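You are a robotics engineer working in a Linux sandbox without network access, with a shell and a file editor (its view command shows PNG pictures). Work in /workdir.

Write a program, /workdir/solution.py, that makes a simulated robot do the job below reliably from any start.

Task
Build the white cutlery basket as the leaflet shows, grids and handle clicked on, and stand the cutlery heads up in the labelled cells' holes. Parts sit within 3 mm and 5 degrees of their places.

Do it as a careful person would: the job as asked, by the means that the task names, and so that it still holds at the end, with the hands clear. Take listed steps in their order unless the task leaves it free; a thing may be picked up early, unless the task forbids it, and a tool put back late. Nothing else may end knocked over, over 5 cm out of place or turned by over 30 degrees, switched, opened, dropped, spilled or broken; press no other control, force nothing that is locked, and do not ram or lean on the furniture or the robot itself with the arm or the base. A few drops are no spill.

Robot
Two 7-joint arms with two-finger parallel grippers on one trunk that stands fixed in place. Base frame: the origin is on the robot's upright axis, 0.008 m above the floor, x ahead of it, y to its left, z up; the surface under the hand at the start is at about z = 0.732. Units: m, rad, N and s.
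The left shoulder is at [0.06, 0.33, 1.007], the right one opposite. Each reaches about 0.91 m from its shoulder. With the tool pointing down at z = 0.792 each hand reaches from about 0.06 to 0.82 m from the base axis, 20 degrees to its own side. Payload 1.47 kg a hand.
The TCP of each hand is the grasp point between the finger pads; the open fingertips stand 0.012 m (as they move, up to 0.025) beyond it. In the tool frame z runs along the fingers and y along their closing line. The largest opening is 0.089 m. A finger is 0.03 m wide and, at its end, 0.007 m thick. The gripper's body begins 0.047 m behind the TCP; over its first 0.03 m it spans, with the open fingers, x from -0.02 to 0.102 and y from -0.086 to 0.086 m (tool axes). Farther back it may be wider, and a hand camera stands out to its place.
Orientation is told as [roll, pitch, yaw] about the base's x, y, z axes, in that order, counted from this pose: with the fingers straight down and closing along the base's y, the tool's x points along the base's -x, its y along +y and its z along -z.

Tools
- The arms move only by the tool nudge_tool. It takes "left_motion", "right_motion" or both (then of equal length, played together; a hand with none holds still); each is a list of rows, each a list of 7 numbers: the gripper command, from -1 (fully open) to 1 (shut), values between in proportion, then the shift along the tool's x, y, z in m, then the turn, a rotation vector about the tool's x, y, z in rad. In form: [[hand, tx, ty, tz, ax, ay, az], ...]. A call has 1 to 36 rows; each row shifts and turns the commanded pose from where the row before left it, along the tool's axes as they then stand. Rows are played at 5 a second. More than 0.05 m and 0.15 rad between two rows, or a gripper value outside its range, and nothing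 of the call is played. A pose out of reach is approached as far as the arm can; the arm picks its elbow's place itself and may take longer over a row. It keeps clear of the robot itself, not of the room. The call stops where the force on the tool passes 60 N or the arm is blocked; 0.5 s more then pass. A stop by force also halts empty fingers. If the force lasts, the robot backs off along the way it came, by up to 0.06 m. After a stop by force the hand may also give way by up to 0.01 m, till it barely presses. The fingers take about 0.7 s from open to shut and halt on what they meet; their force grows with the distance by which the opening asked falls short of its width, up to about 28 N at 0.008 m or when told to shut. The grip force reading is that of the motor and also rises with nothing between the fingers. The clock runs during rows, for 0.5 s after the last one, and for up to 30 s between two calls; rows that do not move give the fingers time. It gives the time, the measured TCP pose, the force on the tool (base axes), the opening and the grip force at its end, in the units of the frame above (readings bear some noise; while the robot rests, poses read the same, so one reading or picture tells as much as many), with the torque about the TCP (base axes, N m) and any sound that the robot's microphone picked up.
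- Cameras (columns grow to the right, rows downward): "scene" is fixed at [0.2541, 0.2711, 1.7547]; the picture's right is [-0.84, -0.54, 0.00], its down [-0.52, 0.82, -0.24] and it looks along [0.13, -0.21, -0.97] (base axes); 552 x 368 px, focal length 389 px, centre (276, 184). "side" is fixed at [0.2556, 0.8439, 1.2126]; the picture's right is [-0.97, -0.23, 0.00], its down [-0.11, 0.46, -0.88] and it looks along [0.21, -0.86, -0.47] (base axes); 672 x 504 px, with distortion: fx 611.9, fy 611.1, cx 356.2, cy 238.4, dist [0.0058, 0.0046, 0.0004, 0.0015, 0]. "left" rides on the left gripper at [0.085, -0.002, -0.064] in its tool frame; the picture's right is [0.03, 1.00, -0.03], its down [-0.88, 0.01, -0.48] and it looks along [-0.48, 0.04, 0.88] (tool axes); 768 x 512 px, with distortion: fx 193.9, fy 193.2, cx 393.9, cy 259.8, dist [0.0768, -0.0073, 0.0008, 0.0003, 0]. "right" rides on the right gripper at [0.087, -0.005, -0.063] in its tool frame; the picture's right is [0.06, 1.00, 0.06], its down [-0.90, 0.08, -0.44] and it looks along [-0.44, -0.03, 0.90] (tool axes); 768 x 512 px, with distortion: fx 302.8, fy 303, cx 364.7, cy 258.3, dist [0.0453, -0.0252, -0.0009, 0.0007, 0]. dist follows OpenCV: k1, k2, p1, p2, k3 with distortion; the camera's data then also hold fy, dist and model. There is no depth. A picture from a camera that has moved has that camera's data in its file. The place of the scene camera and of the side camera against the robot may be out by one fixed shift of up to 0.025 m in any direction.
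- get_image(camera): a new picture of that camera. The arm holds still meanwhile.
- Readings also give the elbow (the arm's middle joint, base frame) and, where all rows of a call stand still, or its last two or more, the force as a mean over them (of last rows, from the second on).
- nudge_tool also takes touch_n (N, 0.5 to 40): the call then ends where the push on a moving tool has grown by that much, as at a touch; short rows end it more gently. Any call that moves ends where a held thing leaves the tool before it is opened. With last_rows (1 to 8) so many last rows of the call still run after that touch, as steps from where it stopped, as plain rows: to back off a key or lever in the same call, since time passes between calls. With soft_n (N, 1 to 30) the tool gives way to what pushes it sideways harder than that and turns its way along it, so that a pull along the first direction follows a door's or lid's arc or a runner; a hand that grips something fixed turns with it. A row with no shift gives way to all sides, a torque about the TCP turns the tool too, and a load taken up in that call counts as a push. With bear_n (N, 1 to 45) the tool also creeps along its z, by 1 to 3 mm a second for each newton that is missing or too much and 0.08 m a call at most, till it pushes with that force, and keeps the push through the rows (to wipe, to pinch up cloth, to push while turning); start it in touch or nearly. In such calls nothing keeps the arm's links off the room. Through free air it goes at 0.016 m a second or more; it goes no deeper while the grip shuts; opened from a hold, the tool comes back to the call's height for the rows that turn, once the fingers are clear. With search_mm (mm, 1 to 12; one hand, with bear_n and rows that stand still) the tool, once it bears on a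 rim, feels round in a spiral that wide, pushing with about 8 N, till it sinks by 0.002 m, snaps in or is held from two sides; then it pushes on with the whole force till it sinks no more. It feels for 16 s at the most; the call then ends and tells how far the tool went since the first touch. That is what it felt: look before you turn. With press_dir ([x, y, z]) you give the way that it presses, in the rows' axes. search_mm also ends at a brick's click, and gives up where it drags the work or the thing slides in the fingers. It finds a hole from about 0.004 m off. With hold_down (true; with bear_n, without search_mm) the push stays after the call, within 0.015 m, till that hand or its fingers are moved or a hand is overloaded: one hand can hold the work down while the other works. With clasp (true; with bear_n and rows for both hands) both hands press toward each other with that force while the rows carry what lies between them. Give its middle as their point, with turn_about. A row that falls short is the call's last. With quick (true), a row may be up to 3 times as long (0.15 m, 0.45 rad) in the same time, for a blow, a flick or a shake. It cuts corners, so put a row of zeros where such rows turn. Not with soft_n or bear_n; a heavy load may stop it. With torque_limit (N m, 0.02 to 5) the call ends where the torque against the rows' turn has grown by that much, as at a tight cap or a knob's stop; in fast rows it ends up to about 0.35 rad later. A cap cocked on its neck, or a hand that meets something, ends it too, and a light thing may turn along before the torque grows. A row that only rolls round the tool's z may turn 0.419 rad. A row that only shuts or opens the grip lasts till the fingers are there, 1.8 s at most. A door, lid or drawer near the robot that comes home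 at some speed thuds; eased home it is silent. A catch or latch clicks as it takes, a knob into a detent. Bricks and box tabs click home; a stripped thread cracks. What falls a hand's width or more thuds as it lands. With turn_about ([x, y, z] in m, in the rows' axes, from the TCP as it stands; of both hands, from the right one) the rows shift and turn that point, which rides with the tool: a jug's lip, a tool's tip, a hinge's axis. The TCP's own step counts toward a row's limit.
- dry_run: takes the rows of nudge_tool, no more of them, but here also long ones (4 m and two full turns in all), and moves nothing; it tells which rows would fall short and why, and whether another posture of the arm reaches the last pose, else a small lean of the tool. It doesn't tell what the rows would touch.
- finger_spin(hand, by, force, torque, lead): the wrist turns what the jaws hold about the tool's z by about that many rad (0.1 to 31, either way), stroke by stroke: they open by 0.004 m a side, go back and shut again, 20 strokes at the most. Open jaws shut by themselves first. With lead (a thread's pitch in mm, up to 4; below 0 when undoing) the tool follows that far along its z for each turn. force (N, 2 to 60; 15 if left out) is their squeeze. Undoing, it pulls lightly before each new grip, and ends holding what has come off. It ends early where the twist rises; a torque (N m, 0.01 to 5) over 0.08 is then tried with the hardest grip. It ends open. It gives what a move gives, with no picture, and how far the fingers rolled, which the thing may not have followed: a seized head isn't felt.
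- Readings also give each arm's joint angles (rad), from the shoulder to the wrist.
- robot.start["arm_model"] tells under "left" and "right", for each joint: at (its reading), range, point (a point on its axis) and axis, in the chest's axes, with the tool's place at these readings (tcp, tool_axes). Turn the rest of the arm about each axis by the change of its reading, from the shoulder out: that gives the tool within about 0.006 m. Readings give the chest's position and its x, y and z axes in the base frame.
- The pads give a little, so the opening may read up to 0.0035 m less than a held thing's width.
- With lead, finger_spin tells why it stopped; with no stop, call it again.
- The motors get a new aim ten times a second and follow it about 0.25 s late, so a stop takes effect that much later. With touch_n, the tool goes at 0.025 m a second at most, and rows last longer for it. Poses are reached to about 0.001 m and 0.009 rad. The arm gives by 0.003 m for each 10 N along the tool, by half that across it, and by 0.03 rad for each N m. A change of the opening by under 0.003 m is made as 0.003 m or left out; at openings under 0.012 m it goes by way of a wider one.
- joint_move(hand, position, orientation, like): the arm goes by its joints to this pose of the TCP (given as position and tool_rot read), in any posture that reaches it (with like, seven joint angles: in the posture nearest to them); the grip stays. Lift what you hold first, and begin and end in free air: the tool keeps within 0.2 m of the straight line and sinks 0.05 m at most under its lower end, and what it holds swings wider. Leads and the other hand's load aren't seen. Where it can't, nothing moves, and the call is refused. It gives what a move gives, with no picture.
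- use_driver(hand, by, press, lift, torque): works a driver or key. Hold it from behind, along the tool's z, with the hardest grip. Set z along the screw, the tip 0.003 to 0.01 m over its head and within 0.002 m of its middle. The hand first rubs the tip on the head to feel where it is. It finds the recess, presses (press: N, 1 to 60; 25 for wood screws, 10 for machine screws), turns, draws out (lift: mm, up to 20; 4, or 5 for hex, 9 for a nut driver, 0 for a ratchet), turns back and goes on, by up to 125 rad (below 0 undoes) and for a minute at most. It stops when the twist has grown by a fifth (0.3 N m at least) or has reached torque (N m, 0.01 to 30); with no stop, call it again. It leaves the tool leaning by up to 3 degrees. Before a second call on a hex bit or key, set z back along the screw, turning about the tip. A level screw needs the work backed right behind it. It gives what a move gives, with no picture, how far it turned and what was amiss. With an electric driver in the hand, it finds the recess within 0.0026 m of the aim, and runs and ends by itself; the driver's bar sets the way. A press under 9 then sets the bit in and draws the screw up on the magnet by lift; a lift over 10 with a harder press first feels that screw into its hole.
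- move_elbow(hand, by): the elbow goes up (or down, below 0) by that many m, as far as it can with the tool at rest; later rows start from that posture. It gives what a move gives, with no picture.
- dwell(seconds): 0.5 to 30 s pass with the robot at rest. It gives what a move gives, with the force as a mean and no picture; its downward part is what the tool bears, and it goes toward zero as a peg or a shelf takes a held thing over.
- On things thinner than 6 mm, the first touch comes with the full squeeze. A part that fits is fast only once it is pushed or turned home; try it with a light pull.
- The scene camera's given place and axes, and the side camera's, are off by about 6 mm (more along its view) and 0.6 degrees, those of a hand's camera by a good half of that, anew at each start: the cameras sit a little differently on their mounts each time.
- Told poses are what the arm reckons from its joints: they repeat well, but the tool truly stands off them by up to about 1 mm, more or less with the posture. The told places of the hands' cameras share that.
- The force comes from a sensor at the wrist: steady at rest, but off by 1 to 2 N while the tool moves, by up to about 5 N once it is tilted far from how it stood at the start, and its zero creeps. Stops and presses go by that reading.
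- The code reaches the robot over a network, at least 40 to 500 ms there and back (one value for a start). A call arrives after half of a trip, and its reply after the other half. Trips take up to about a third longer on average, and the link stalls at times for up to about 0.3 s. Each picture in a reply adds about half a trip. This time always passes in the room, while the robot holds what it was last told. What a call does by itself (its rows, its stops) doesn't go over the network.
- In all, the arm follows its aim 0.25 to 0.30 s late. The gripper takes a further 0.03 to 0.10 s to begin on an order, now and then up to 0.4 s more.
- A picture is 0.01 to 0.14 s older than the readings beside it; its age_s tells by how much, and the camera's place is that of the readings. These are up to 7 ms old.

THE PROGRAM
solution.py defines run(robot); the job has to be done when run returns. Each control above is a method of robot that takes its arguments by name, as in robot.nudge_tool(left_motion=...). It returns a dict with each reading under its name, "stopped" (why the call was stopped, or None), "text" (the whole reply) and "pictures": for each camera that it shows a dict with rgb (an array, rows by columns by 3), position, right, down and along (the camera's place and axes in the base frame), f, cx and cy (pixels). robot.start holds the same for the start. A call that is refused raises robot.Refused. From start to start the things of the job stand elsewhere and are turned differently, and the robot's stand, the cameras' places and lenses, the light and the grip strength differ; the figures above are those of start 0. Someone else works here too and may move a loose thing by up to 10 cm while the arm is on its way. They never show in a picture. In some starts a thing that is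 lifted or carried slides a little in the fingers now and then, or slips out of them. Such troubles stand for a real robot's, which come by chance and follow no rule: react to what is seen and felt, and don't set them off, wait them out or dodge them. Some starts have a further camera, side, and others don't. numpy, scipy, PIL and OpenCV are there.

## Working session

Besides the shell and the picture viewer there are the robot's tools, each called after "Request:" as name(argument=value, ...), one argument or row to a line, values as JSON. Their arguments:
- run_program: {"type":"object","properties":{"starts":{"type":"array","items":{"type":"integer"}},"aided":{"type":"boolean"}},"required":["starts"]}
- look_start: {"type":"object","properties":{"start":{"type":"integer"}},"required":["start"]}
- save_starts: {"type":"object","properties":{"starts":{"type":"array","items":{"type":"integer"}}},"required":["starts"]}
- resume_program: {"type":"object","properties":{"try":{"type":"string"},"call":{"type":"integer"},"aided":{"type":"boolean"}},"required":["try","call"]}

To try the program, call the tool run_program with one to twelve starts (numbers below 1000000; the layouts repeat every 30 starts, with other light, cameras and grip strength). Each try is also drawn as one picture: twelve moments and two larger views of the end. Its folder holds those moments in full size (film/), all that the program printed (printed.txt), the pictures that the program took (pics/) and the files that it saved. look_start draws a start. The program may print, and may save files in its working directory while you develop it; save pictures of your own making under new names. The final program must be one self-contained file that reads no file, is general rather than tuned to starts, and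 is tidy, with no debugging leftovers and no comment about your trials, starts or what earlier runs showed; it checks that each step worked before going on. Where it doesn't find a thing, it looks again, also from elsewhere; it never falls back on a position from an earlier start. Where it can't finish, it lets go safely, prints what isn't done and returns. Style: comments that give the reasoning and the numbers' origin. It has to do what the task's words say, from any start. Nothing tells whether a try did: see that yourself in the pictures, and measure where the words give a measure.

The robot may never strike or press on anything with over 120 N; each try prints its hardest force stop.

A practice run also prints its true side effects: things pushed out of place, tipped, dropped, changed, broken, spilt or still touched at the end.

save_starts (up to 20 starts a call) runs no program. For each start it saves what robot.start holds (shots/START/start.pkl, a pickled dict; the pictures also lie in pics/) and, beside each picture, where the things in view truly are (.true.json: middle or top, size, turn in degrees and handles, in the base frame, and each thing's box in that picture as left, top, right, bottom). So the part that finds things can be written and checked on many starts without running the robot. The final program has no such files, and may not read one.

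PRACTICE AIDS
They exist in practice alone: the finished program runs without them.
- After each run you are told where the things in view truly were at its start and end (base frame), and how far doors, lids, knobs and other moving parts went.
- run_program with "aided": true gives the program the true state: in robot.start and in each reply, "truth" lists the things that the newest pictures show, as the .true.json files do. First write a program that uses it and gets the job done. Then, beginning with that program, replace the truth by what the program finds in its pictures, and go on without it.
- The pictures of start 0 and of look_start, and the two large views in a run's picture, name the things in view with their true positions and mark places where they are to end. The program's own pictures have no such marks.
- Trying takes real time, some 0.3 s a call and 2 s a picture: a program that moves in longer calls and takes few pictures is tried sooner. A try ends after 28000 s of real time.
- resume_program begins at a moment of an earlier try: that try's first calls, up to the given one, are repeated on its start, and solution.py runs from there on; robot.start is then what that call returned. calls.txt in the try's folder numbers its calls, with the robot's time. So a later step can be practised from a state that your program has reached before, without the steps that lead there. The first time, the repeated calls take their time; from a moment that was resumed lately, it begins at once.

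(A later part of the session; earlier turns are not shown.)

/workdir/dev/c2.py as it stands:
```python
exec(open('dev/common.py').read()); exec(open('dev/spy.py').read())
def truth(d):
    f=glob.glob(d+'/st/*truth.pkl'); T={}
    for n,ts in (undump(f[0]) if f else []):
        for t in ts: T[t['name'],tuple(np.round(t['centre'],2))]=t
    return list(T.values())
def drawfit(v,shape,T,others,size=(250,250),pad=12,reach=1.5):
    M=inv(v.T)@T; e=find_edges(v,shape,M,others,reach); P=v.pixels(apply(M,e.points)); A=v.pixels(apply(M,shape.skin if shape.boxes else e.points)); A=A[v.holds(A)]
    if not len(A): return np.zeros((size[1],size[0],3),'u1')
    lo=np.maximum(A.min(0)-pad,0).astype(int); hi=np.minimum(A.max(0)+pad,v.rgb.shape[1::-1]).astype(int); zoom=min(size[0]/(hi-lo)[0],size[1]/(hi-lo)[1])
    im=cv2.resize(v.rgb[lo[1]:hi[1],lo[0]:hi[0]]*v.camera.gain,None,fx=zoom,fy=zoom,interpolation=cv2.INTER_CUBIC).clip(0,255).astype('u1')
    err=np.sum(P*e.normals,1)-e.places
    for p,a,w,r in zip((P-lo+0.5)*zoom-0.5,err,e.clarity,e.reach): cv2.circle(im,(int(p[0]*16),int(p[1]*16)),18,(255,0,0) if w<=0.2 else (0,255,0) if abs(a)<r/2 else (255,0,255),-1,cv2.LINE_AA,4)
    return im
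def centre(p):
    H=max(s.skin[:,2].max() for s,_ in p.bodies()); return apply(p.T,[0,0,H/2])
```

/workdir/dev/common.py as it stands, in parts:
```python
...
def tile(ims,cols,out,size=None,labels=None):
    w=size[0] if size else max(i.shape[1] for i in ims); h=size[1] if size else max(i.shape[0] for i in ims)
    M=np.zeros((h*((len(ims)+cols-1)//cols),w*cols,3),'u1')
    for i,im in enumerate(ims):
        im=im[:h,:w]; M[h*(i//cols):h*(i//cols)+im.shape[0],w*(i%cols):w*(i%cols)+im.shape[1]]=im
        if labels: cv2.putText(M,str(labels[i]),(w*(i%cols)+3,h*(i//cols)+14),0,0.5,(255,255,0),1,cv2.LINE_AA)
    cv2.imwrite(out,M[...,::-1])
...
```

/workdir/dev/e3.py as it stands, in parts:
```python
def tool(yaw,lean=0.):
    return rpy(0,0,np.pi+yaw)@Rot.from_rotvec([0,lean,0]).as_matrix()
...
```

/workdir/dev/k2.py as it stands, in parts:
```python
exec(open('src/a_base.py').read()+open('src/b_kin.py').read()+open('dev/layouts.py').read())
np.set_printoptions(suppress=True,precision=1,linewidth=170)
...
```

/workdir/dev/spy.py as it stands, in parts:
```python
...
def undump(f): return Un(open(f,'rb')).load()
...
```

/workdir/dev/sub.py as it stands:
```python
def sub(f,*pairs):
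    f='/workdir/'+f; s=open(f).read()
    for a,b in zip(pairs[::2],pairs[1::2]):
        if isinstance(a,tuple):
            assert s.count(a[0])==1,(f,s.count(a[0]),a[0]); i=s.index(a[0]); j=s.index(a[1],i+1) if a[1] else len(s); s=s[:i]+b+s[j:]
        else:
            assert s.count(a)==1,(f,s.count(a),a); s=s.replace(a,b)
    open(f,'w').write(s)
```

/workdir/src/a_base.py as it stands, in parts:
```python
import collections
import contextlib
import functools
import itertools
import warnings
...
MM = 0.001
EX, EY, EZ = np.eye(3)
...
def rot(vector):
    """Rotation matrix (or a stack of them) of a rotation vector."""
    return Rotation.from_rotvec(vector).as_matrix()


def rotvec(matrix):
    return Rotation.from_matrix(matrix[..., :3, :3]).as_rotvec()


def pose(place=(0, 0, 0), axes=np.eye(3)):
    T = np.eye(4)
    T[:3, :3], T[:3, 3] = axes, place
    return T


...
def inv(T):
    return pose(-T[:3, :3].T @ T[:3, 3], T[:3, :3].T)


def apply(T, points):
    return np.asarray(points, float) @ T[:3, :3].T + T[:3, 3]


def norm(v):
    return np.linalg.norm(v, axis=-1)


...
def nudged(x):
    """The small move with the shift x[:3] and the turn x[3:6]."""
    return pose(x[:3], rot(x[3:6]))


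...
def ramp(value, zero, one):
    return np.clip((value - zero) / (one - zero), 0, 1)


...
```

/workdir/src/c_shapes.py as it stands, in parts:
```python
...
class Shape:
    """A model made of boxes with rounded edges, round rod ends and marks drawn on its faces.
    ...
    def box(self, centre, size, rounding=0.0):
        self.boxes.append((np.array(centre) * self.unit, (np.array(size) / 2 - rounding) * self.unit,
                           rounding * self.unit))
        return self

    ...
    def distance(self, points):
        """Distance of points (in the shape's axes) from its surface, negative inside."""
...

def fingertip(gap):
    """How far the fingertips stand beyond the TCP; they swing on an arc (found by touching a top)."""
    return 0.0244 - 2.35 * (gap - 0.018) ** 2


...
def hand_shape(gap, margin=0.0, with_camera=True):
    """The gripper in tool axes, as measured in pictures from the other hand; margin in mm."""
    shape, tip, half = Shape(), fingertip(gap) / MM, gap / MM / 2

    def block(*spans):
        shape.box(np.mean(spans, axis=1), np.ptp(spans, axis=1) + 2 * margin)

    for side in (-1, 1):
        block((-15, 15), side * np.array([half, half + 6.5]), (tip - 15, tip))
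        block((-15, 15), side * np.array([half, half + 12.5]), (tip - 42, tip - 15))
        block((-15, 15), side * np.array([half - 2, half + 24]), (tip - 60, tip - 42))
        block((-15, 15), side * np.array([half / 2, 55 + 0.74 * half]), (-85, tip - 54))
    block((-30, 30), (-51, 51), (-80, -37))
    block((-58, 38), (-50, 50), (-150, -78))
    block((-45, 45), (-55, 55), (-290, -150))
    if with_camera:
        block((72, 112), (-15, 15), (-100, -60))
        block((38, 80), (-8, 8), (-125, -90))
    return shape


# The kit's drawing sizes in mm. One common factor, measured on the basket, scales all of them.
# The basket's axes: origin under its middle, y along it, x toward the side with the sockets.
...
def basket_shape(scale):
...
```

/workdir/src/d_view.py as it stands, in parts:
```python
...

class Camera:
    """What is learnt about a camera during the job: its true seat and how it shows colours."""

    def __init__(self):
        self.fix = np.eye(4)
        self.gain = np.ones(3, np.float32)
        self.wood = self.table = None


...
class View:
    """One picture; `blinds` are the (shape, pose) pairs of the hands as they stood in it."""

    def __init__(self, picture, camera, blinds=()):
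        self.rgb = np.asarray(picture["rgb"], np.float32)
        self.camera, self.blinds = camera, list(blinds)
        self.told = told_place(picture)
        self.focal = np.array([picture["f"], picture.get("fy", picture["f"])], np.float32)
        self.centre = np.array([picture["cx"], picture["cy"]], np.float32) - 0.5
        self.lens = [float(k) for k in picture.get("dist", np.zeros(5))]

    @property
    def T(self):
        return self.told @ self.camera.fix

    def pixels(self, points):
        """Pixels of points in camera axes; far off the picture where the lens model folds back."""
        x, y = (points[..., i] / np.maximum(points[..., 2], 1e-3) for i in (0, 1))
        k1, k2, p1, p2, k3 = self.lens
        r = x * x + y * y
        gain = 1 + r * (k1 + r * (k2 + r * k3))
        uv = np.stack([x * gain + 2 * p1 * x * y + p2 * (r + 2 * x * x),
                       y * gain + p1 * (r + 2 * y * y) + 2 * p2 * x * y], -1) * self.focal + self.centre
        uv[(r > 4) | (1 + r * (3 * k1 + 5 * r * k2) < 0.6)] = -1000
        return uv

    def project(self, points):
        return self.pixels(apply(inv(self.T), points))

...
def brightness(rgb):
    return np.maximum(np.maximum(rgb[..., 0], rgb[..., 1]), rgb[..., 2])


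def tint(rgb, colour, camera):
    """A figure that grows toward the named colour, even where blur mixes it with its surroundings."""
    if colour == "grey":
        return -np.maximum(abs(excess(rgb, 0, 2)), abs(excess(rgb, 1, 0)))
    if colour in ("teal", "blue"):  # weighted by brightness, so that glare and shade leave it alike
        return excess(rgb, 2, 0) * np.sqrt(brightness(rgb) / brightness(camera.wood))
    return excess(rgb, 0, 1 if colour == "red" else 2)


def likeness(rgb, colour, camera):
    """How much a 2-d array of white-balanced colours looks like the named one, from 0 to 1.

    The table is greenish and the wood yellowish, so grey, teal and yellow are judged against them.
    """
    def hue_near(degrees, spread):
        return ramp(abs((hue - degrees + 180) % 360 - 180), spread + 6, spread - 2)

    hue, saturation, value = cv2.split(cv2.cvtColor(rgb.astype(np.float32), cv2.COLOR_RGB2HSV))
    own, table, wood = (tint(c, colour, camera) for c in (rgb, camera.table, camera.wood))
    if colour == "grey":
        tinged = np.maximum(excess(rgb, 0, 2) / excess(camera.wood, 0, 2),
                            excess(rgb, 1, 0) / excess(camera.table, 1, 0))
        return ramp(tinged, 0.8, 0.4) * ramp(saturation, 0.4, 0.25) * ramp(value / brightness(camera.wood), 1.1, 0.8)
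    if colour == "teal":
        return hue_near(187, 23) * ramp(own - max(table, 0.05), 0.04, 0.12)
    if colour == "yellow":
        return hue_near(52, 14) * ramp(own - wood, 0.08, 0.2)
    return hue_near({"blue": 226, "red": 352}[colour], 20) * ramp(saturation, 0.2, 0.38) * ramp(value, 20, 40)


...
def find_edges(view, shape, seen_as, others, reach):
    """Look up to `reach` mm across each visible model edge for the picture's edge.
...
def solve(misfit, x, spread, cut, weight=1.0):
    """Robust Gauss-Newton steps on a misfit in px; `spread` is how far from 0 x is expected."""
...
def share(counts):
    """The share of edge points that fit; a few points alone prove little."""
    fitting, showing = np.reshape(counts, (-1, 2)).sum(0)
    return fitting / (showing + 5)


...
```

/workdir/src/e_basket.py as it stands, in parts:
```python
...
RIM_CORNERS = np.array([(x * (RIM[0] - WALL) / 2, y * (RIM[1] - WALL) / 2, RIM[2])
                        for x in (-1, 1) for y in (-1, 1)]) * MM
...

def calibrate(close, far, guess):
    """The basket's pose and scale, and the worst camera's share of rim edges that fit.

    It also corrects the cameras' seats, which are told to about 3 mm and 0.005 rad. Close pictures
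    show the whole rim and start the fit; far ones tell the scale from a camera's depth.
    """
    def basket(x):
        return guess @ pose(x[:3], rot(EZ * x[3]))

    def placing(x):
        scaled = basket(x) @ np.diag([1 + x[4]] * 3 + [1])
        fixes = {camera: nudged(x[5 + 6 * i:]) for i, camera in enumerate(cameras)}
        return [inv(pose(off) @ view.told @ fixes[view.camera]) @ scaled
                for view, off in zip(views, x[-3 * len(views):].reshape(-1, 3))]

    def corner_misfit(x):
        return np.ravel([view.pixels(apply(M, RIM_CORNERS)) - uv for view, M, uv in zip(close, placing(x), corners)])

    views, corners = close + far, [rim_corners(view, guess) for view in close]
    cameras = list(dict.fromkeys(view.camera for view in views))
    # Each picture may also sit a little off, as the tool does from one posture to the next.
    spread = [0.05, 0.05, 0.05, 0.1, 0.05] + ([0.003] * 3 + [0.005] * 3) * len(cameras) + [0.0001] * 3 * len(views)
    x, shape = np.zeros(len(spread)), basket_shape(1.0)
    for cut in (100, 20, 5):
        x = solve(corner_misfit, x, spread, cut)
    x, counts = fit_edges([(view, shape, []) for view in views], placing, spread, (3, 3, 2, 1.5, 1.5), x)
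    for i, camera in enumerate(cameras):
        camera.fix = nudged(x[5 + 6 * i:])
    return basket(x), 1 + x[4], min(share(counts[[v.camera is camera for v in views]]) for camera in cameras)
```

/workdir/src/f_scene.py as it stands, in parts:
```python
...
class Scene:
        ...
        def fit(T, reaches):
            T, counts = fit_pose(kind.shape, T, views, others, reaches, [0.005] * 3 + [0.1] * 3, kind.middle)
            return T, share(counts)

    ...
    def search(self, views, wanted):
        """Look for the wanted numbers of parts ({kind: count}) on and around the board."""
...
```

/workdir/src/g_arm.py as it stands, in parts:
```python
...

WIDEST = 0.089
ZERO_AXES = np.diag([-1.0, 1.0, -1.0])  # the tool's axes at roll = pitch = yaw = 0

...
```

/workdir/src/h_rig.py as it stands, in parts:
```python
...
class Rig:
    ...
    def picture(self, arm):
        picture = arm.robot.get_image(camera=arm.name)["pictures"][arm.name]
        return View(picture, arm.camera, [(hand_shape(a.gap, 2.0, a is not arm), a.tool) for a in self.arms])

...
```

View /workdir/v/a.png

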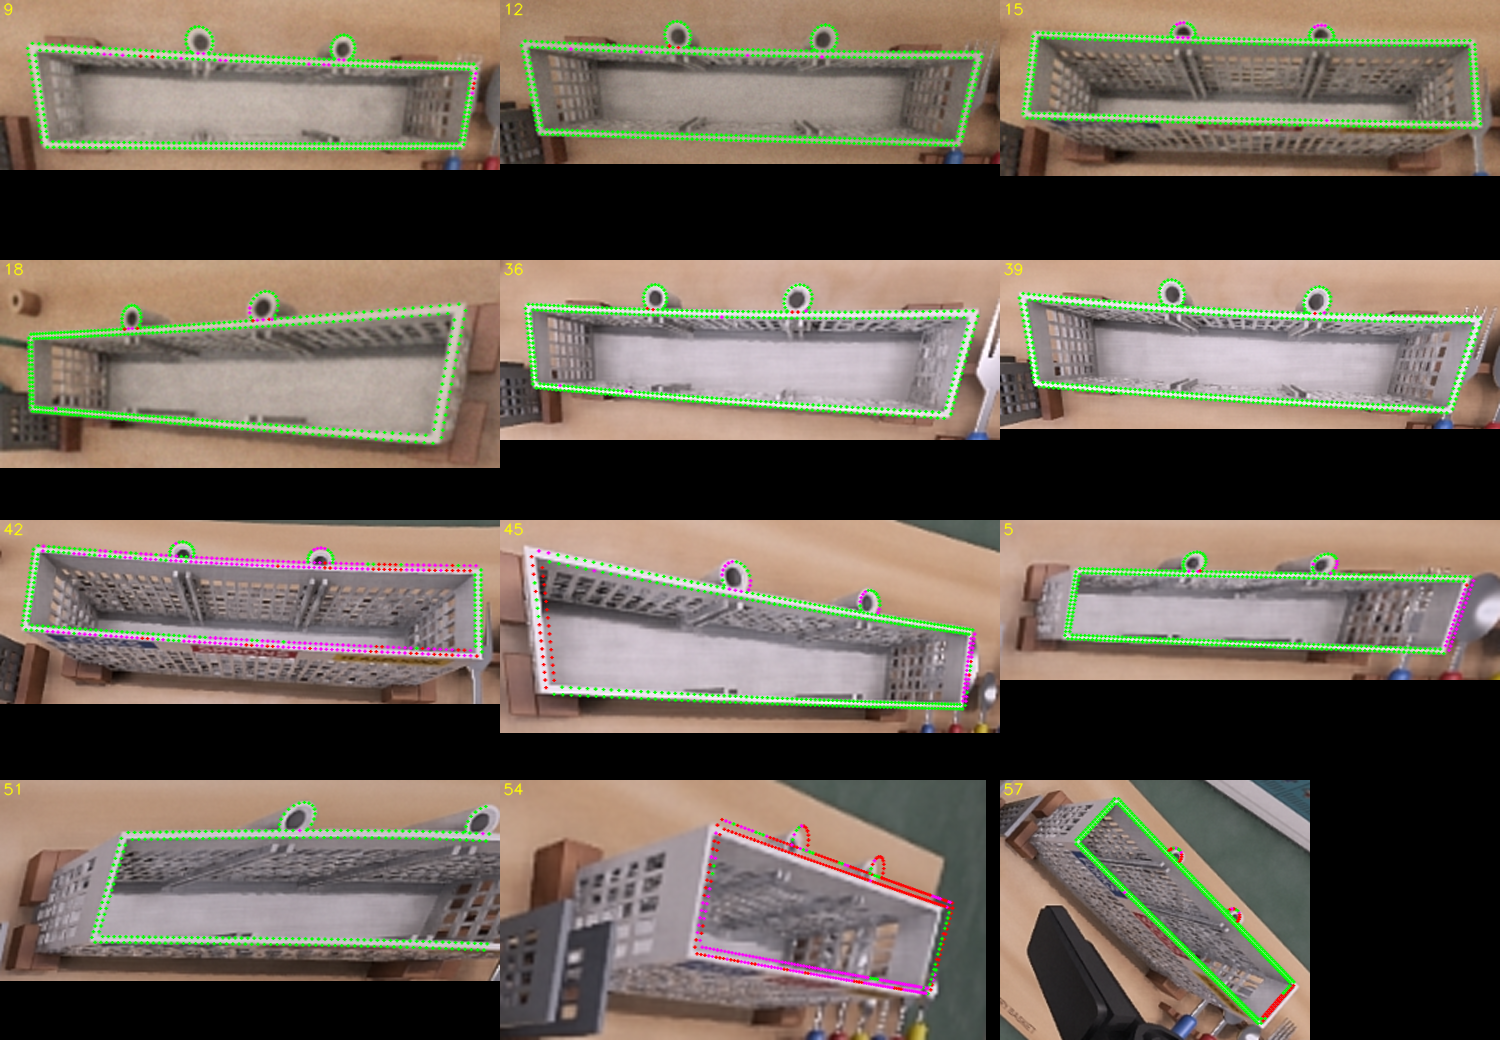

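```bash
cd /workdir && cat > dev/t14.py <<'E'
exec(open('dev/c2.py').read())
for n in ('7','16','27'):
    d='runs/013_start'+n
    c,f,g=undump(glob.glob(d+'/st/*calib.pkl')[0]); job=undump(glob.glob(d+'/st/*job.pkl')[0])
    o=[]
    for v in sorted(c+f,key=lambda v:v.n):
        i=0 if v.hand=='left' else 1; D=inv(v.blinds[i][1]@job.rig.arms[i].mount)@v.told
        o.append('%d:%.2f/%.1f'%(v.n,norm(D[:3,3])*1000,norm(rotvec(D))*1000))
    print(n,*o)
E
python3 dev/t14.py; sed -n 40,66p runs/013_start7/calls.txt | cut -c1-200; cat runs/013_start7/pics/06*left.json | tr -d ' \n' | cut -c1-600
```

```text
7 5:0.39/2.9 6:0.34/2.9 9:0.48/3.3 12:0.29/3.3 15:0.45/3.6 18:0.34/2.3 21:0.34/3.5 24:0.34/4.0 27:0.31/3.4 31:0.47/3.4 36:0.23/2.9 39:0.45/3.0 42:0.67/1.7 45:0.59/2.4 48:0.70/2.4 51:0.32/2.1 54:0.44/3.3 57:0.38/2.6
16 5:0.46/0.9 6:0.21/1.8 9:0.51/2.9 12:0.42/2.2 15:0.65/2.4 18:0.24/2.4 21:0.68/2.0 24:0.51/2.4 27:0.49/2.0 31:0.48/2.9 36:0.35/1.9 39:0.30/0.7 42:0.50/1.8 45:0.26/1.5 48:0.51/1.2 51:0.25/1.0 54:0.27/1.9 57:0.50/1.1
27 5:0.34/1.1 6:0.49/1.5 10:0.25/1.0 13:0.45/2.0 16:0.45/1.3 19:0.58/2.4 22:0.53/1.8 25:0.70/1.1 28:0.32/2.1 31:0.22/1.5 37:0.48/2.0 40:0.31/2.3 43:0.34/1.6 46:0.26/1.6 49:0.40/1.0 52:0.42/1.3 55:0.56/1.3 58:0.83/1.2
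40 66.2 s joint_move
41 67.5 s dwell
42 67.8 s get_image
43 71.8 s joint_move
44 73.1 s dwell
45 73.4 s get_image
46 76.7 s joint_move
47 78.1 s dwell
48 78.4 s get_image
49 80.7 s joint_move
50 82.0 s dwell
51 82.3 s get_image
52 85.0 s joint_move
53 86.3 s dwell
54 86.6 s get_image
55 91.0 s joint_move
56 92.3 s dwell
57 92.6 s get_image
58 95.9 s joint_move
59 97.2 s dwell
{"position":[0.4669,0.1458,1.0247],"right":[0.0198,-0.862,-0.5067],"down":[-0.9905,-0.0861,0.1076],"along":[-0.1364,0.4996,-0.8554],"f":196.4,"cx":391.1,"cy":249.7,"fy":196.0,"dist":[0.0889,-0.0148,-0.0009,-0.001,0],"model":"radial","age_s":0.031}{"position":[0.5127,0.2771,1.0706],"right":[-0.0206,-0.9979,-0.0622],"down":[-0.9577,0.0018,0.2876],"along":[-0.287,0.0655,-0.9557],"f":196.4,"cx":391.1,"cy":249.7,"fy":196.0,"dist":[0.0889,-0.0148,-0.0009,-0.001,0],"model":"radial","age_s":0.032}{"position":[0.498,0.4342,1.0005],"right":[-0.0369,-0.8592,0.5103],"down":[-0.9706,0.1524,0.1865],"along":
```

```bash
cd /workdir && cat > dev/t15.py <<'E'
exec(open('dev/c2.py').read())
fe=fit_edges; L=[]; R=None
def fit_edges(terms,placing,spread,reaches,x=None):
    spread=np.array(spread); spread[spread==0.0001]=OFF; spread[spread==0.003]=FIX
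    r=fe(terms,placing,spread,R or reaches,x); L.append(r); return r
for n in sys.argv[1:]:
    d='runs/013_start'+n
    c,f,g=undump(glob.glob(d+'/st/*calib.pkl')[0]); T=truth(d)
    rc={id(v):rim_corners(v,g) for v in c}; rc0=rim_corners; rim_corners=lambda v,g:rc[id(v)]
    t=[t for t in T if t['name']=='white cutlery basket']; b=[t for t in T if 'board' in t['name']]
    for hands,R,OFF,FIX in ((('left',),None,1e-4,.003),(('right',),None,1e-4,.003),(('left','right'),(5,5,4,4,3,3,2,2,1.5,1.5),1e-4,.003),(('left','right'),(5,5,4,4,3,3,2,2,1.5,1.5),3e-4,.005)):
        for v in c: v.camera.fix=np.eye(4)
        t0=time.time(); B,k,q=calibrate([v for v in c if v.hand in hands],[v for v in f if v.hand in hands],g); x,cn=L[-1]
        print(n,hands,'k %.4f true %.4f'%(k,b[0]['size'][0]/.7455),(apply(B,np.array([7.25,0,40.6])*k*MM)-t[0]['centre'])*1000,'%.1fs'%(time.time()-t0))
        print('   fix',x[5:5+6*len(hands)]*1000,[int(100*share(k)) for k in cn], 'maxoff %.2f'%(abs(x[5+6*len(hands):]).max()*1000))
    rim_corners=rc0
E
python3 dev/t15.py 7 16
```

```text
7 ('left',) k 0.9937 true 0.9685 [ 4.61 -0.59 -6.05] 0.3s
   fix [-0.28 -5.79  4.    1.98  1.41  6.13] [84, 98, 98, 94, 87, 77, 78, 63, 78] maxoff 0.30
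7 ('right',) k 0.9709 true 0.9685 [ 1.41 -0.52 -1.4 ] 0.3s
   fix [-0.98 -9.93  1.04 -4.16  3.03  3.66] [94, 97, 98, 95, 95, 95, 95, 90, 96] maxoff 0.13
7 ('left', 'right') k 0.9723 true 0.9685 [ 3.08 -0.88 -2.56] 1.5s
   fix [ -0.72 -11.44   1.49  -3.45   3.62   3.83   0.55  -6.71   5.08  -5.73   1.02   2.35] [94, 97, 98, 95, 97, 98, 93, 80, 88, 95, 95, 95, 88, 96, 94, 97, 11, 87] maxoff 0.66
7 ('left', 'right') k 0.9735 true 0.9685 [ 2.97 -1.29 -3.45] 1.5s
   fix [ -0.22 -11.53   2.06  -4.09   3.57   3.94   1.73  -5.59   6.25   0.02  -0.05   1.46] [94, 97, 98, 95, 97, 98, 98, 96, 88, 95, 95, 96, 87, 96, 94, 97, 85, 95] maxoff 0.99
16 ('left',) k 0.9691 true 0.9685 [0.35 0.04 0.4 ] 0.3s
   fix [-0.35 -2.11  1.85 -4.56  2.28 -1.83] [97, 95, 98, 96, 97, 89, 98, 90, 96] maxoff 0.08
16 ('right',) k 0.9700 true 0.9685 [-0.1   2.05  1.91] 0.3s
   fix [-0.38  1.82 -2.73  6.45 -6.54 -1.2 ] [97, 98, 97, 97, 91, 96, 96, 32, 82] maxoff 0.22
16 ('left', 'right') k 0.9694 true 0.9685 [0.31 0.39 0.83] 1.6s
   fix [ 0.7   1.33 -1.65  7.04 -5.71  0.89 -0.63 -1.98  1.42 -5.18  2.63 -3.  ] [97, 98, 97, 84, 97, 94, 98, 95, 97, 91, 96, 96, 26, 86, 90, 97, 91, 96] maxoff 0.32
16 ('left', 'right') k 0.9701 true 0.9685 [0.27 0.76 0.85] 1.6s
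   fix [ 0.37  1.26 -1.92  6.21 -6.28  1.56 -1.   -1.77  1.27 -5.04  2.78 -3.49] [97, 98, 98, 97, 97, 95, 98, 96, 97, 95, 96, 97, 91, 89, 89, 97, 91, 96] maxoff 0.96
```

```bash
cd /workdir && cat > dev/t16.py <<'E'
exec(open('dev/c2.py').read())
ims=[]
for n in ('1','24','7'):
    d='runs/013_start'+n
    S,V,W=undump(glob.glob(d+'/st/*search.pkl')[0])
    for i,h in enumerate(('left','right')):
        vs=[v for v in V if v.hand==h]; v=vs[2]; mx=np.max([w.rgb for w in vs],0); tool=v.blinds[i][1]; gap=0.0887; tip=fingertip(gap)
        for s in (-1,1):
            P3=np.array([(x,s*(gap/2+y),tip-z) for x in(-.015,.015) for y in(0,.0065) for z in(0,.015)]); uv=v.project(apply(tool,P3)); c=uv.mean(0); r=0.2*v.focal[0]
            lo=(c-r).astype(int); hi=lo+int(2*r); z=370/(hi-lo)[0]
            im=cv2.resize(255*(mx[lo[1]:hi[1],lo[0]:hi[0]]/255)**0.6,None,fx=z,fy=z,interpolation=cv2.INTER_CUBIC).clip(0,255).astype('u1')
            for p in (uv-lo+.5)*z-.5: cv2.circle(im,tuple(p.astype(int)),2,(255,0,255),-1)
            ims.append(im)
tile(ims,4,'v/a.png',(370,370))
E
python3 dev/t16.py
```

```text
(no output)
```

View /workdir/v/a.png

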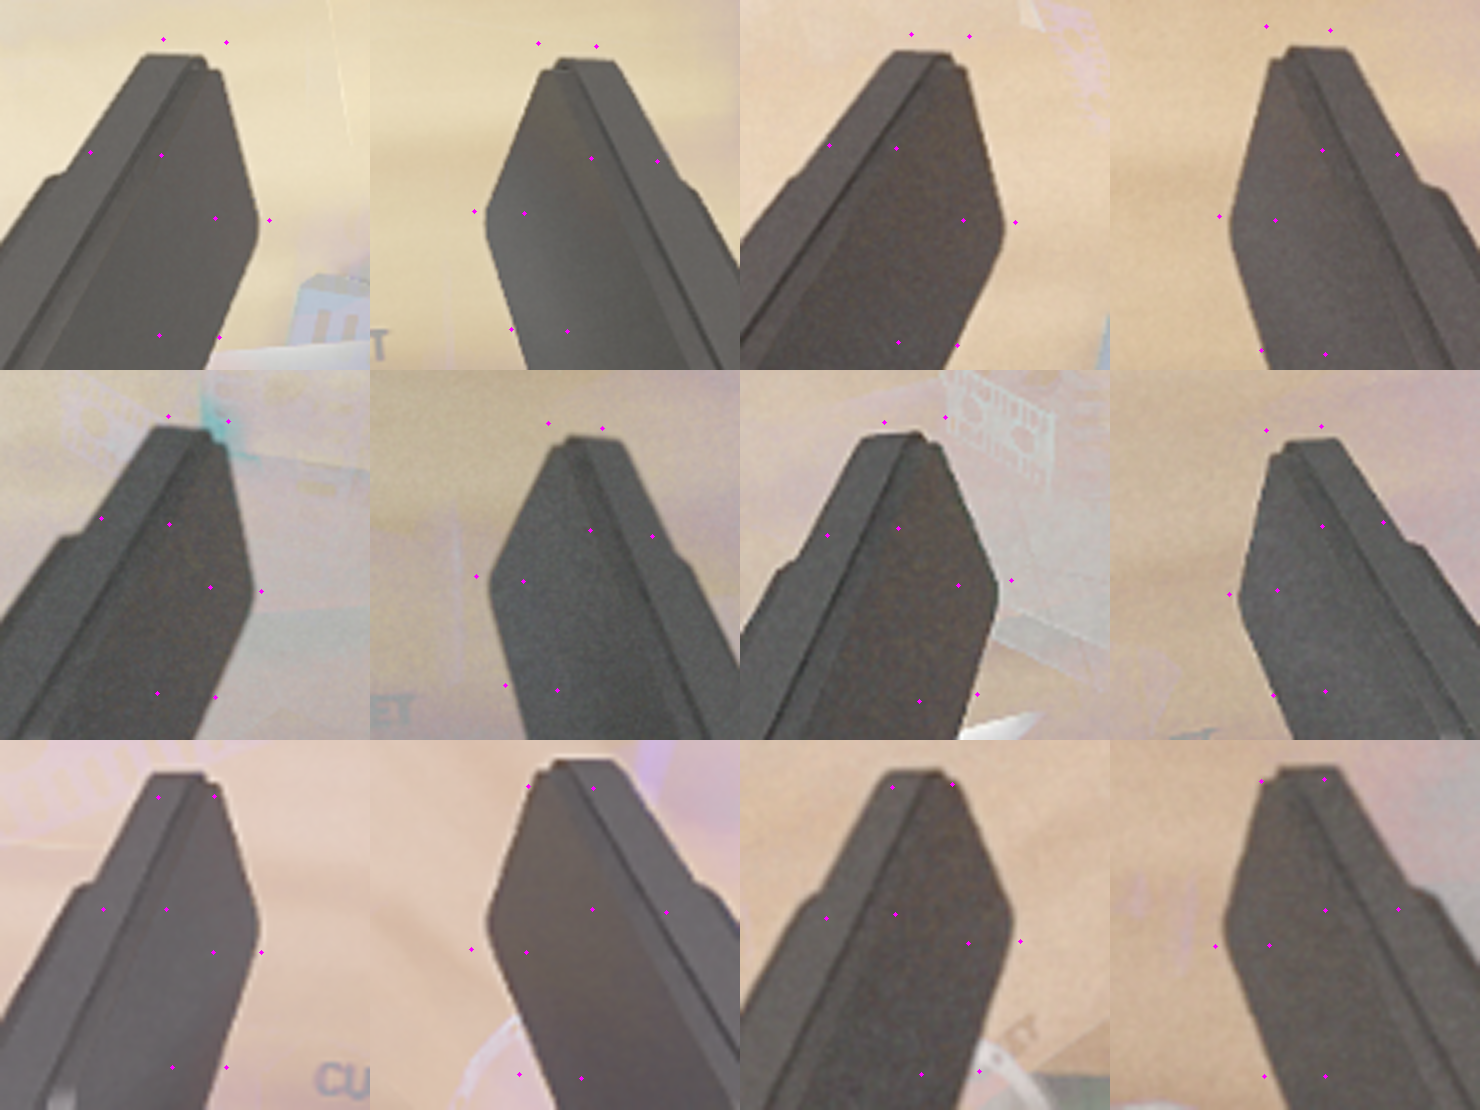

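```bash
cd /workdir && PYTHONPATH=dev python3 - <<'E'
from sub import sub
sub('src/d_view.py','''    """One picture; `blinds` are the (shape, pose) pairs of the hands as they stood in it."""

    def __init__(self, picture, camera, blinds=()):
        self.rgb = np.asarray(picture["rgb"], np.float32)
        self.camera, self.blinds = camera, list(blinds)
''','''    """One picture from the hand at `tool`; `blinds` are the hands' (shape, pose) pairs."""

    def __init__(self, picture, camera, tool, blinds):
        self.rgb = np.asarray(picture["rgb"], np.float32)
        self.camera, self.tool, self.blinds = camera, tool, blinds
''','''    if colour == "grey":
        return -np.maximum''','''    if colour == "black":
        return -brightness(rgb) / 255
    if colour == "grey":
        return -np.maximum''',
'''    hue, saturation, value = cv2.split''','''    if colour == "black":
        return ramp(brightness(rgb), 90, 50)
    hue, saturation, value = cv2.split''')
sub('src/h_rig.py','View(picture, arm.camera, [','View(picture, arm.camera, arm.tool, [')
E
cat >> dev/c2.py <<'E'
def fixv(V):
    for v in V:
        if not hasattr(v,'tool'): v.tool=v.blinds[0 if v.hand=='left' else 1][1]
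    return V
E
cat > dev/t17.py <<'E'
exec(open('dev/c2.py').read())
from scipy.optimize import least_squares
def tips(p,gap=0.0887):
    s=Shape(1.0,'black'); w,inn,out,tip,r=p
    for side in(-1,1): s.box((0,side*(gap*500+(inn+out)/2),tip-8),(w,out-inn,16),r)
    return s
D=[]
for d in sorted(glob.glob('runs/013_*')):
    S,V,W=undump(glob.glob(d+'/st/*search.pkl')[0]); D.append((d,fixv(V)))
p=np.array([30,0,7.5,12.4,2.0])
for it in range(3):
    A=[];R=[]
    for d,V in D:
        for h in('left','right'):
            vs=[v for v in V if v.hand==h]; sh=tips(p)
            x,c=fit_edges([(v,sh,[]) for v in vs],lambda x:[inv(v.T)@v.tool@nudged(x) for v in vs],[.005]*3+[.003]*3,(5,3,1.5,1)) if not [setattr(v,'blinds',[]) for v in vs][0] else 0
            A.append(x*1000)
            for v in vs:
                M=inv(v.T)@v.tool@nudged(x); e=find_edges(v,sh,M,[],1); err=(e.places-np.sum(v.pixels(apply(M,e.points))*e.normals,1))*apply(M,e.points)[:,2]/v.focal[0]*1000
                R+=[(*(q*1000),a) for q,a,cl in zip(e.points,err,e.clarity) if cl>.8]
            if it==2: print(d[-2:],h,x*1000,'%.2f'%share(c))
    A=np.array(A); R=np.array(R); print(p,np.median(A,0))
    X,Y,Z,E=R.T; Y=abs(Y)-44.35
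    m={'top':(X>13)&(Z>p[3]-2),'padtip':(abs(X)<13)&(Z>8),'padlow':(X<-13)&(Z<p[3]-2),'outer':(X>13)&(Z<p[3]-2)&(Z>p[3]-14)}
    e={k:np.median(E[v]) for k,v in m.items()}; print({k:(round(e[k],2),round(E[v].std(),2),v.sum()) for k,v in m.items()})
    p[2]+=e['outer']+e['padlow']
E
python3 dev/t17.py
```

```text
[30.   0.   7.5 12.4  2. ] [ 2.18 -0.18 -0.31  0.32  0.09 -0.66]
{'top': (np.float64(-0.56), np.float64(0.48), np.int64(56)), 'padtip': (np.float64(0.01), np.float64(0.23), np.int64(3214)), 'padlow': (np.float64(0.73), np.float64(0.2), np.int64(764)), 'outer': (np.float64(0.05), np.float64(0.19), np.int64(1715))}
[30.    0.    8.28 12.4   2.  ] [ 0.83 -0.16 -0.37  0.49  0.42 -0.78]
{'top': (np.float64(-0.18), np.float64(0.21), np.int64(698)), 'padtip': (np.float64(0.05), np.float64(0.2), np.int64(3307)), 'padlow': (np.float64(0.37), np.float64(0.22), np.int64(1430)), 'outer': (np.float64(0.21), np.float64(0.18), np.int64(1690))}
t0 left [ 0.04 -0.19 -0.53  1.14 -0.25 -1.23] 0.61
t0 right [-0.57 -0.26 -0.86  1.03 -0.6   0.31] 0.55
t1 left [-0.29  0.19 -0.36  0.76 -0.4  -0.51] 0.63
t1 right [-0.64 -0.21 -0.11 -1.76 -0.13 -0.89] 0.61
11 left [ 0.49 -0.4   0.34  0.85 -0.44 -0.3 ] 0.52
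11 right [ 1.26 -0.41  0.28  1.21 -0.51 -1.49] 0.54
12 left [ 0.38 -0.74  0.15 -0.45 -0.75 -1.18] 0.60
12 right [ 0.02 -0.54 -0.06 -1.82 -0.15 -0.55] 0.63
13 left [ 0.66 -0.23 -0.46  0.38 -0.26 -0.93] 0.58
13 right [ 0.33 -0.18 -0.43  0.25 -0.66 -0.  ] 0.62
16 left [ 0.32 -0.34 -1.16  0.84 -1.02 -1.13] 0.58
16 right [-0.22  0.84  0.11 -0.39 -0.24  1.24] 0.59
21 left [ 0.45  0.15  0.03 -1.5  -0.84 -0.37] 0.59
21 right [ 0.83 -0.25  0.03 -2.   -0.03  0.82] 0.59
24 left [-0.11  0.18 -0.35  2.97 -0.99  0.5 ] 0.60
24 right [ 0.15 -0.1  -0.64 -1.3  -0.33  0.17] 0.62
27 left [-0.01  1.63 -0.92  0.91 -0.64 -1.19] 0.51
27 right [ 0.49  0.13 -0.96 -0.24 -0.37  1.15] 0.56
t7 left [ 2.92  0.51  2.72  1.65 -0.62 -1.23] 0.61
t7 right [ 1.24 -0.04  2.24 -3.97 -0.58  2.22] 0.55
[30.    0.    8.86 12.4   2.  ] [ 0.32 -0.18 -0.23  0.32 -0.47 -0.44]
{'top': (np.float64(0.08), np.float64(0.19), np.int64(701)), 'padtip': (np.float64(-0.02), np.float64(0.21), np.int64(3309)), 'padlow': (np.float64(0.17), np.float64(0.21), np.int64(1460)), 'outer': (np.float64(0.03), np.float64(0.19), np.int64(1712))}
```

```bash
cd /workdir && PYTHONPATH=dev python3 - <<'E'
from sub import sub
sub('src/a_base.py','import contextlib\n','import contextlib\nimport copy\n')
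sub('src/g_arm.py','WIDEST = 0.089\n','')
sub('src/c_shapes.py','def fingertip(gap):','WIDEST = 0.0887\n\n\ndef fingertip(gap):','half + 6.5','half + 8.5','half + 12.5','half + 13.5',
'''# The kit's drawing sizes''','''def open_fingertips():
    shape = Shape(colour="black")
    for side in (-1, 1):
        shape.box((0, side * (WIDEST / MM + 9) / 2, 4.2), (30, 9, 16), 2)
    return shape


# The kit's drawing sizes''')
sub('src/e_basket.py',('def calibrate(',None),'''def calibrate(close, far, guess):
    """The basket's pose and scale, and the worst camera's share of rim edges that fit.

    It also corrects the cameras' seats, by the rim and by the open fingers that each camera sees.
    Close pictures show the whole rim and start the fit; far ones tell the scale from the distance.
    """
    def basket(x):
        return guess @ pose(x[:3], rot(EZ * x[3]))

    def placing(x):
        scaled = basket(x) @ np.diag([1 + x[4]] * 3 + [1])
        moves = [nudged(move) for move in x[5:].reshape(-1, 6)]
        hands = [inv(view.told @ moves[cameras.index(view.camera)]) @ view.tool for view in views]
        return [hand @ off @ inv(view.tool) @ scaled for hand, off, view in zip(hands, moves[2:], views)] + hands

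    def corner_misfit(x):
        return np.ravel([view.pixels(apply(M, RIM_CORNERS)) - uv for view, M, uv in zip(close, placing(x), corners)])

    views, corners = close + far, [rim_corners(view, guess) for view in close]
    cameras = list(dict.fromkeys(view.camera for view in views))
    spread = [0.05, 0.05, 0.05, 0.1, 0.05] + 2 * SEAT_ERROR + len(views) * TOOL_ERROR
    x, rim, fingers = np.zeros(len(spread)), basket_shape(1.0), open_fingertips()
    for cut in (100, 20, 5):
        x = solve(corner_misfit, x, spread, cut)
    terms = [(view, rim, []) for view in views] + [(view.changed(blinds=[]), fingers, []) for view in views]
    x, counts = fit_edges(terms, placing, spread, (5, 3, 3, 2, 1.5, 1.5), x)
    for i, camera in enumerate(cameras):
        camera.fix = nudged(x[5 + 6 * i:])
    return basket(x), 1 + x[4], min(share([c for c, v in zip(counts, views) if v.camera is camera]) for camera in cameras)
''')
sub('src/d_view.py','class Camera:','''# How far a camera's told seat and the told pose of a tool may be out (shift, turn).
SEAT_ERROR = [0.004] * 3 + [0.005] * 3
TOOL_ERROR = [0.0003] * 3 + [0.001] * 3


class Camera:''','''    def pixels(self, points):''','''    def changed(self, **values):
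        view = copy.copy(self)
        vars(view).update(values)
        return view

    def pixels(self, points):''')
E
cat > dev/t15.py <<'E'
exec(open('dev/c2.py').read())
fe=fit_edges; L=[]
def fit_edges(*a):
    r=fe(*a); L.append(r); return r
rc0=rim_corners
for n in sys.argv[1:]:
    d='runs/013_start'+n
    c,f,g=undump(glob.glob(d+'/st/*calib.pkl')[0]); T=truth(d); fixv(c+f)
    rc={id(v):rc0(v,g) for v in c};  rim_corners=lambda v,g:rc[id(v)]
    t=[t for t in T if t['name']=='white cutlery basket']; b=[t for t in T if 'board' in t['name']]; o=[]
    for a,r in ((1e-4,1e-5),(3e-4,1e-3),(3e-4,3e-4),(1e-4,5e-4)):
        TOOL_ERROR=[a]*3+[r]*3
        for v in c: v.camera.fix=np.eye(4)
        t0=time.time(); B,k,q=calibrate(c,f,g); x,cn=L[-1]; off=x[17:].reshape(-1,6)*1000
        o.append('%+.1f %s %d %.2f %.1f |'%(1000*(k-b[0]['size'][0]/.7455),((apply(B,np.array([7.25,0,40.6])*k*MM)-t[0]['centre'])*1000).round(1),min(100*share(k) for k in cn[:18]),off[:,:3].std(),off[:,3:].std()))
    print(n,*o,'%.0fs'%(time.time()-t0))
E
(OMP_NUM_THREADS=1 python3 dev/t15.py 7 16 0 1 11 > /tmp/o1 2>&1 & OMP_NUM_THREADS=1 python3 dev/t15.py 12 13 21 24 27 >/tmp/o2 2>&1; wait; cat /tmp/o1 /tmp/o2)
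```

```text
7 +4.6 [ 0.4 -0.4 -1.2] 15 0.10 0.0 | +7.4 [ 0.3 -0.1 -1.8] 75 0.39 0.9 | +7.2 [ 0.4 -0.3 -1.8] 75 0.46 0.1 | +6.2 [ 0.4 -0.5 -1.7] 54 0.14 0.6 | 2s
16 -0.3 [0.3 0.3 0.8] 8 0.12 0.0 | -0.5 [0.2 0.5 0.8] 90 0.29 0.7 | -0.3 [0.4 0.5 0.8] 90 0.38 0.1 | -0.4 [0.4 0.4 0.8] 80 0.10 0.5 | 2s
0 +0.2 [ 0.1 -0.8  0.6] 90 0.08 0.0 | +0.6 [-0.1 -0.7  0.4] 92 0.17 0.4 | +0.5 [-0.1 -0.8  0.5] 92 0.20 0.1 | +0.3 [ 0.  -0.8  0.5] 91 0.07 0.3 | 2s
1 +0.2 [ 0.1 -0.4  0.4] 90 0.08 0.0 | +1.2 [ 0.  -0.5  0.1] 90 0.13 0.4 | +1.0 [ 0.1 -0.5  0.3] 90 0.16 0.1 | +0.5 [ 0.1 -0.4  0.2] 90 0.06 0.3 | 2s
11 +0.9 [ 0.5 -0.7 -0.5] 40 0.10 0.0 | +1.9 [ 0.6 -0.7 -0.5] 90 0.17 0.4 | +2.0 [ 0.6 -0.7 -0.5] 90 0.22 0.1 | +1.3 [ 0.6 -0.7 -0.5] 50 0.07 0.4 | 2s
12 +1.3 [ 0.4  0.1 -0.4] 80 0.09 0.0 | +1.7 [ 0.3  0.1 -0.4] 80 0.14 0.4 | +1.6 [ 0.3  0.1 -0.4] 80 0.18 0.1 | +1.4 [ 0.4  0.1 -0.4] 79 0.06 0.3 | 2s
13 +0.9 [ 0.3 -0.2  0.8] 91 0.05 0.0 | +1.5 [ 0.1 -0.2  0.6] 91 0.10 0.3 | +1.4 [ 0.2 -0.2  0.7] 91 0.13 0.0 | +1.0 [ 0.3 -0.2  0.8] 91 0.04 0.2 | 2s
21 +2.1 [ 0.7  0.3 -0.6] 85 0.08 0.0 | +2.5 [ 0.5  0.4 -0.6] 84 0.13 0.4 | +2.4 [ 0.6  0.4 -0.5] 85 0.17 0.0 | +2.2 [ 0.7  0.3 -0.6] 85 0.05 0.3 | 2s
24 +1.5 [ 0.6 -0.4 -0.1] 89 0.07 0.0 | +1.7 [ 0.4 -0.4 -0.3] 88 0.12 0.2 | +1.7 [ 0.5 -0.4 -0.2] 88 0.14 0.0 | +1.6 [ 0.6 -0.4 -0.2] 88 0.05 0.2 | 2s
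27 +0.7 [-0.3 -0.1  0.4] 71 0.14 0.0 | +2.0 [-0.4 -0.   0.1] 88 0.26 0.6 | +1.6 [-0.4 -0.1  0.2] 88 0.32 0.1 | +1.0 [-0.3 -0.1  0.3] 88 0.11 0.5 | 2s
```

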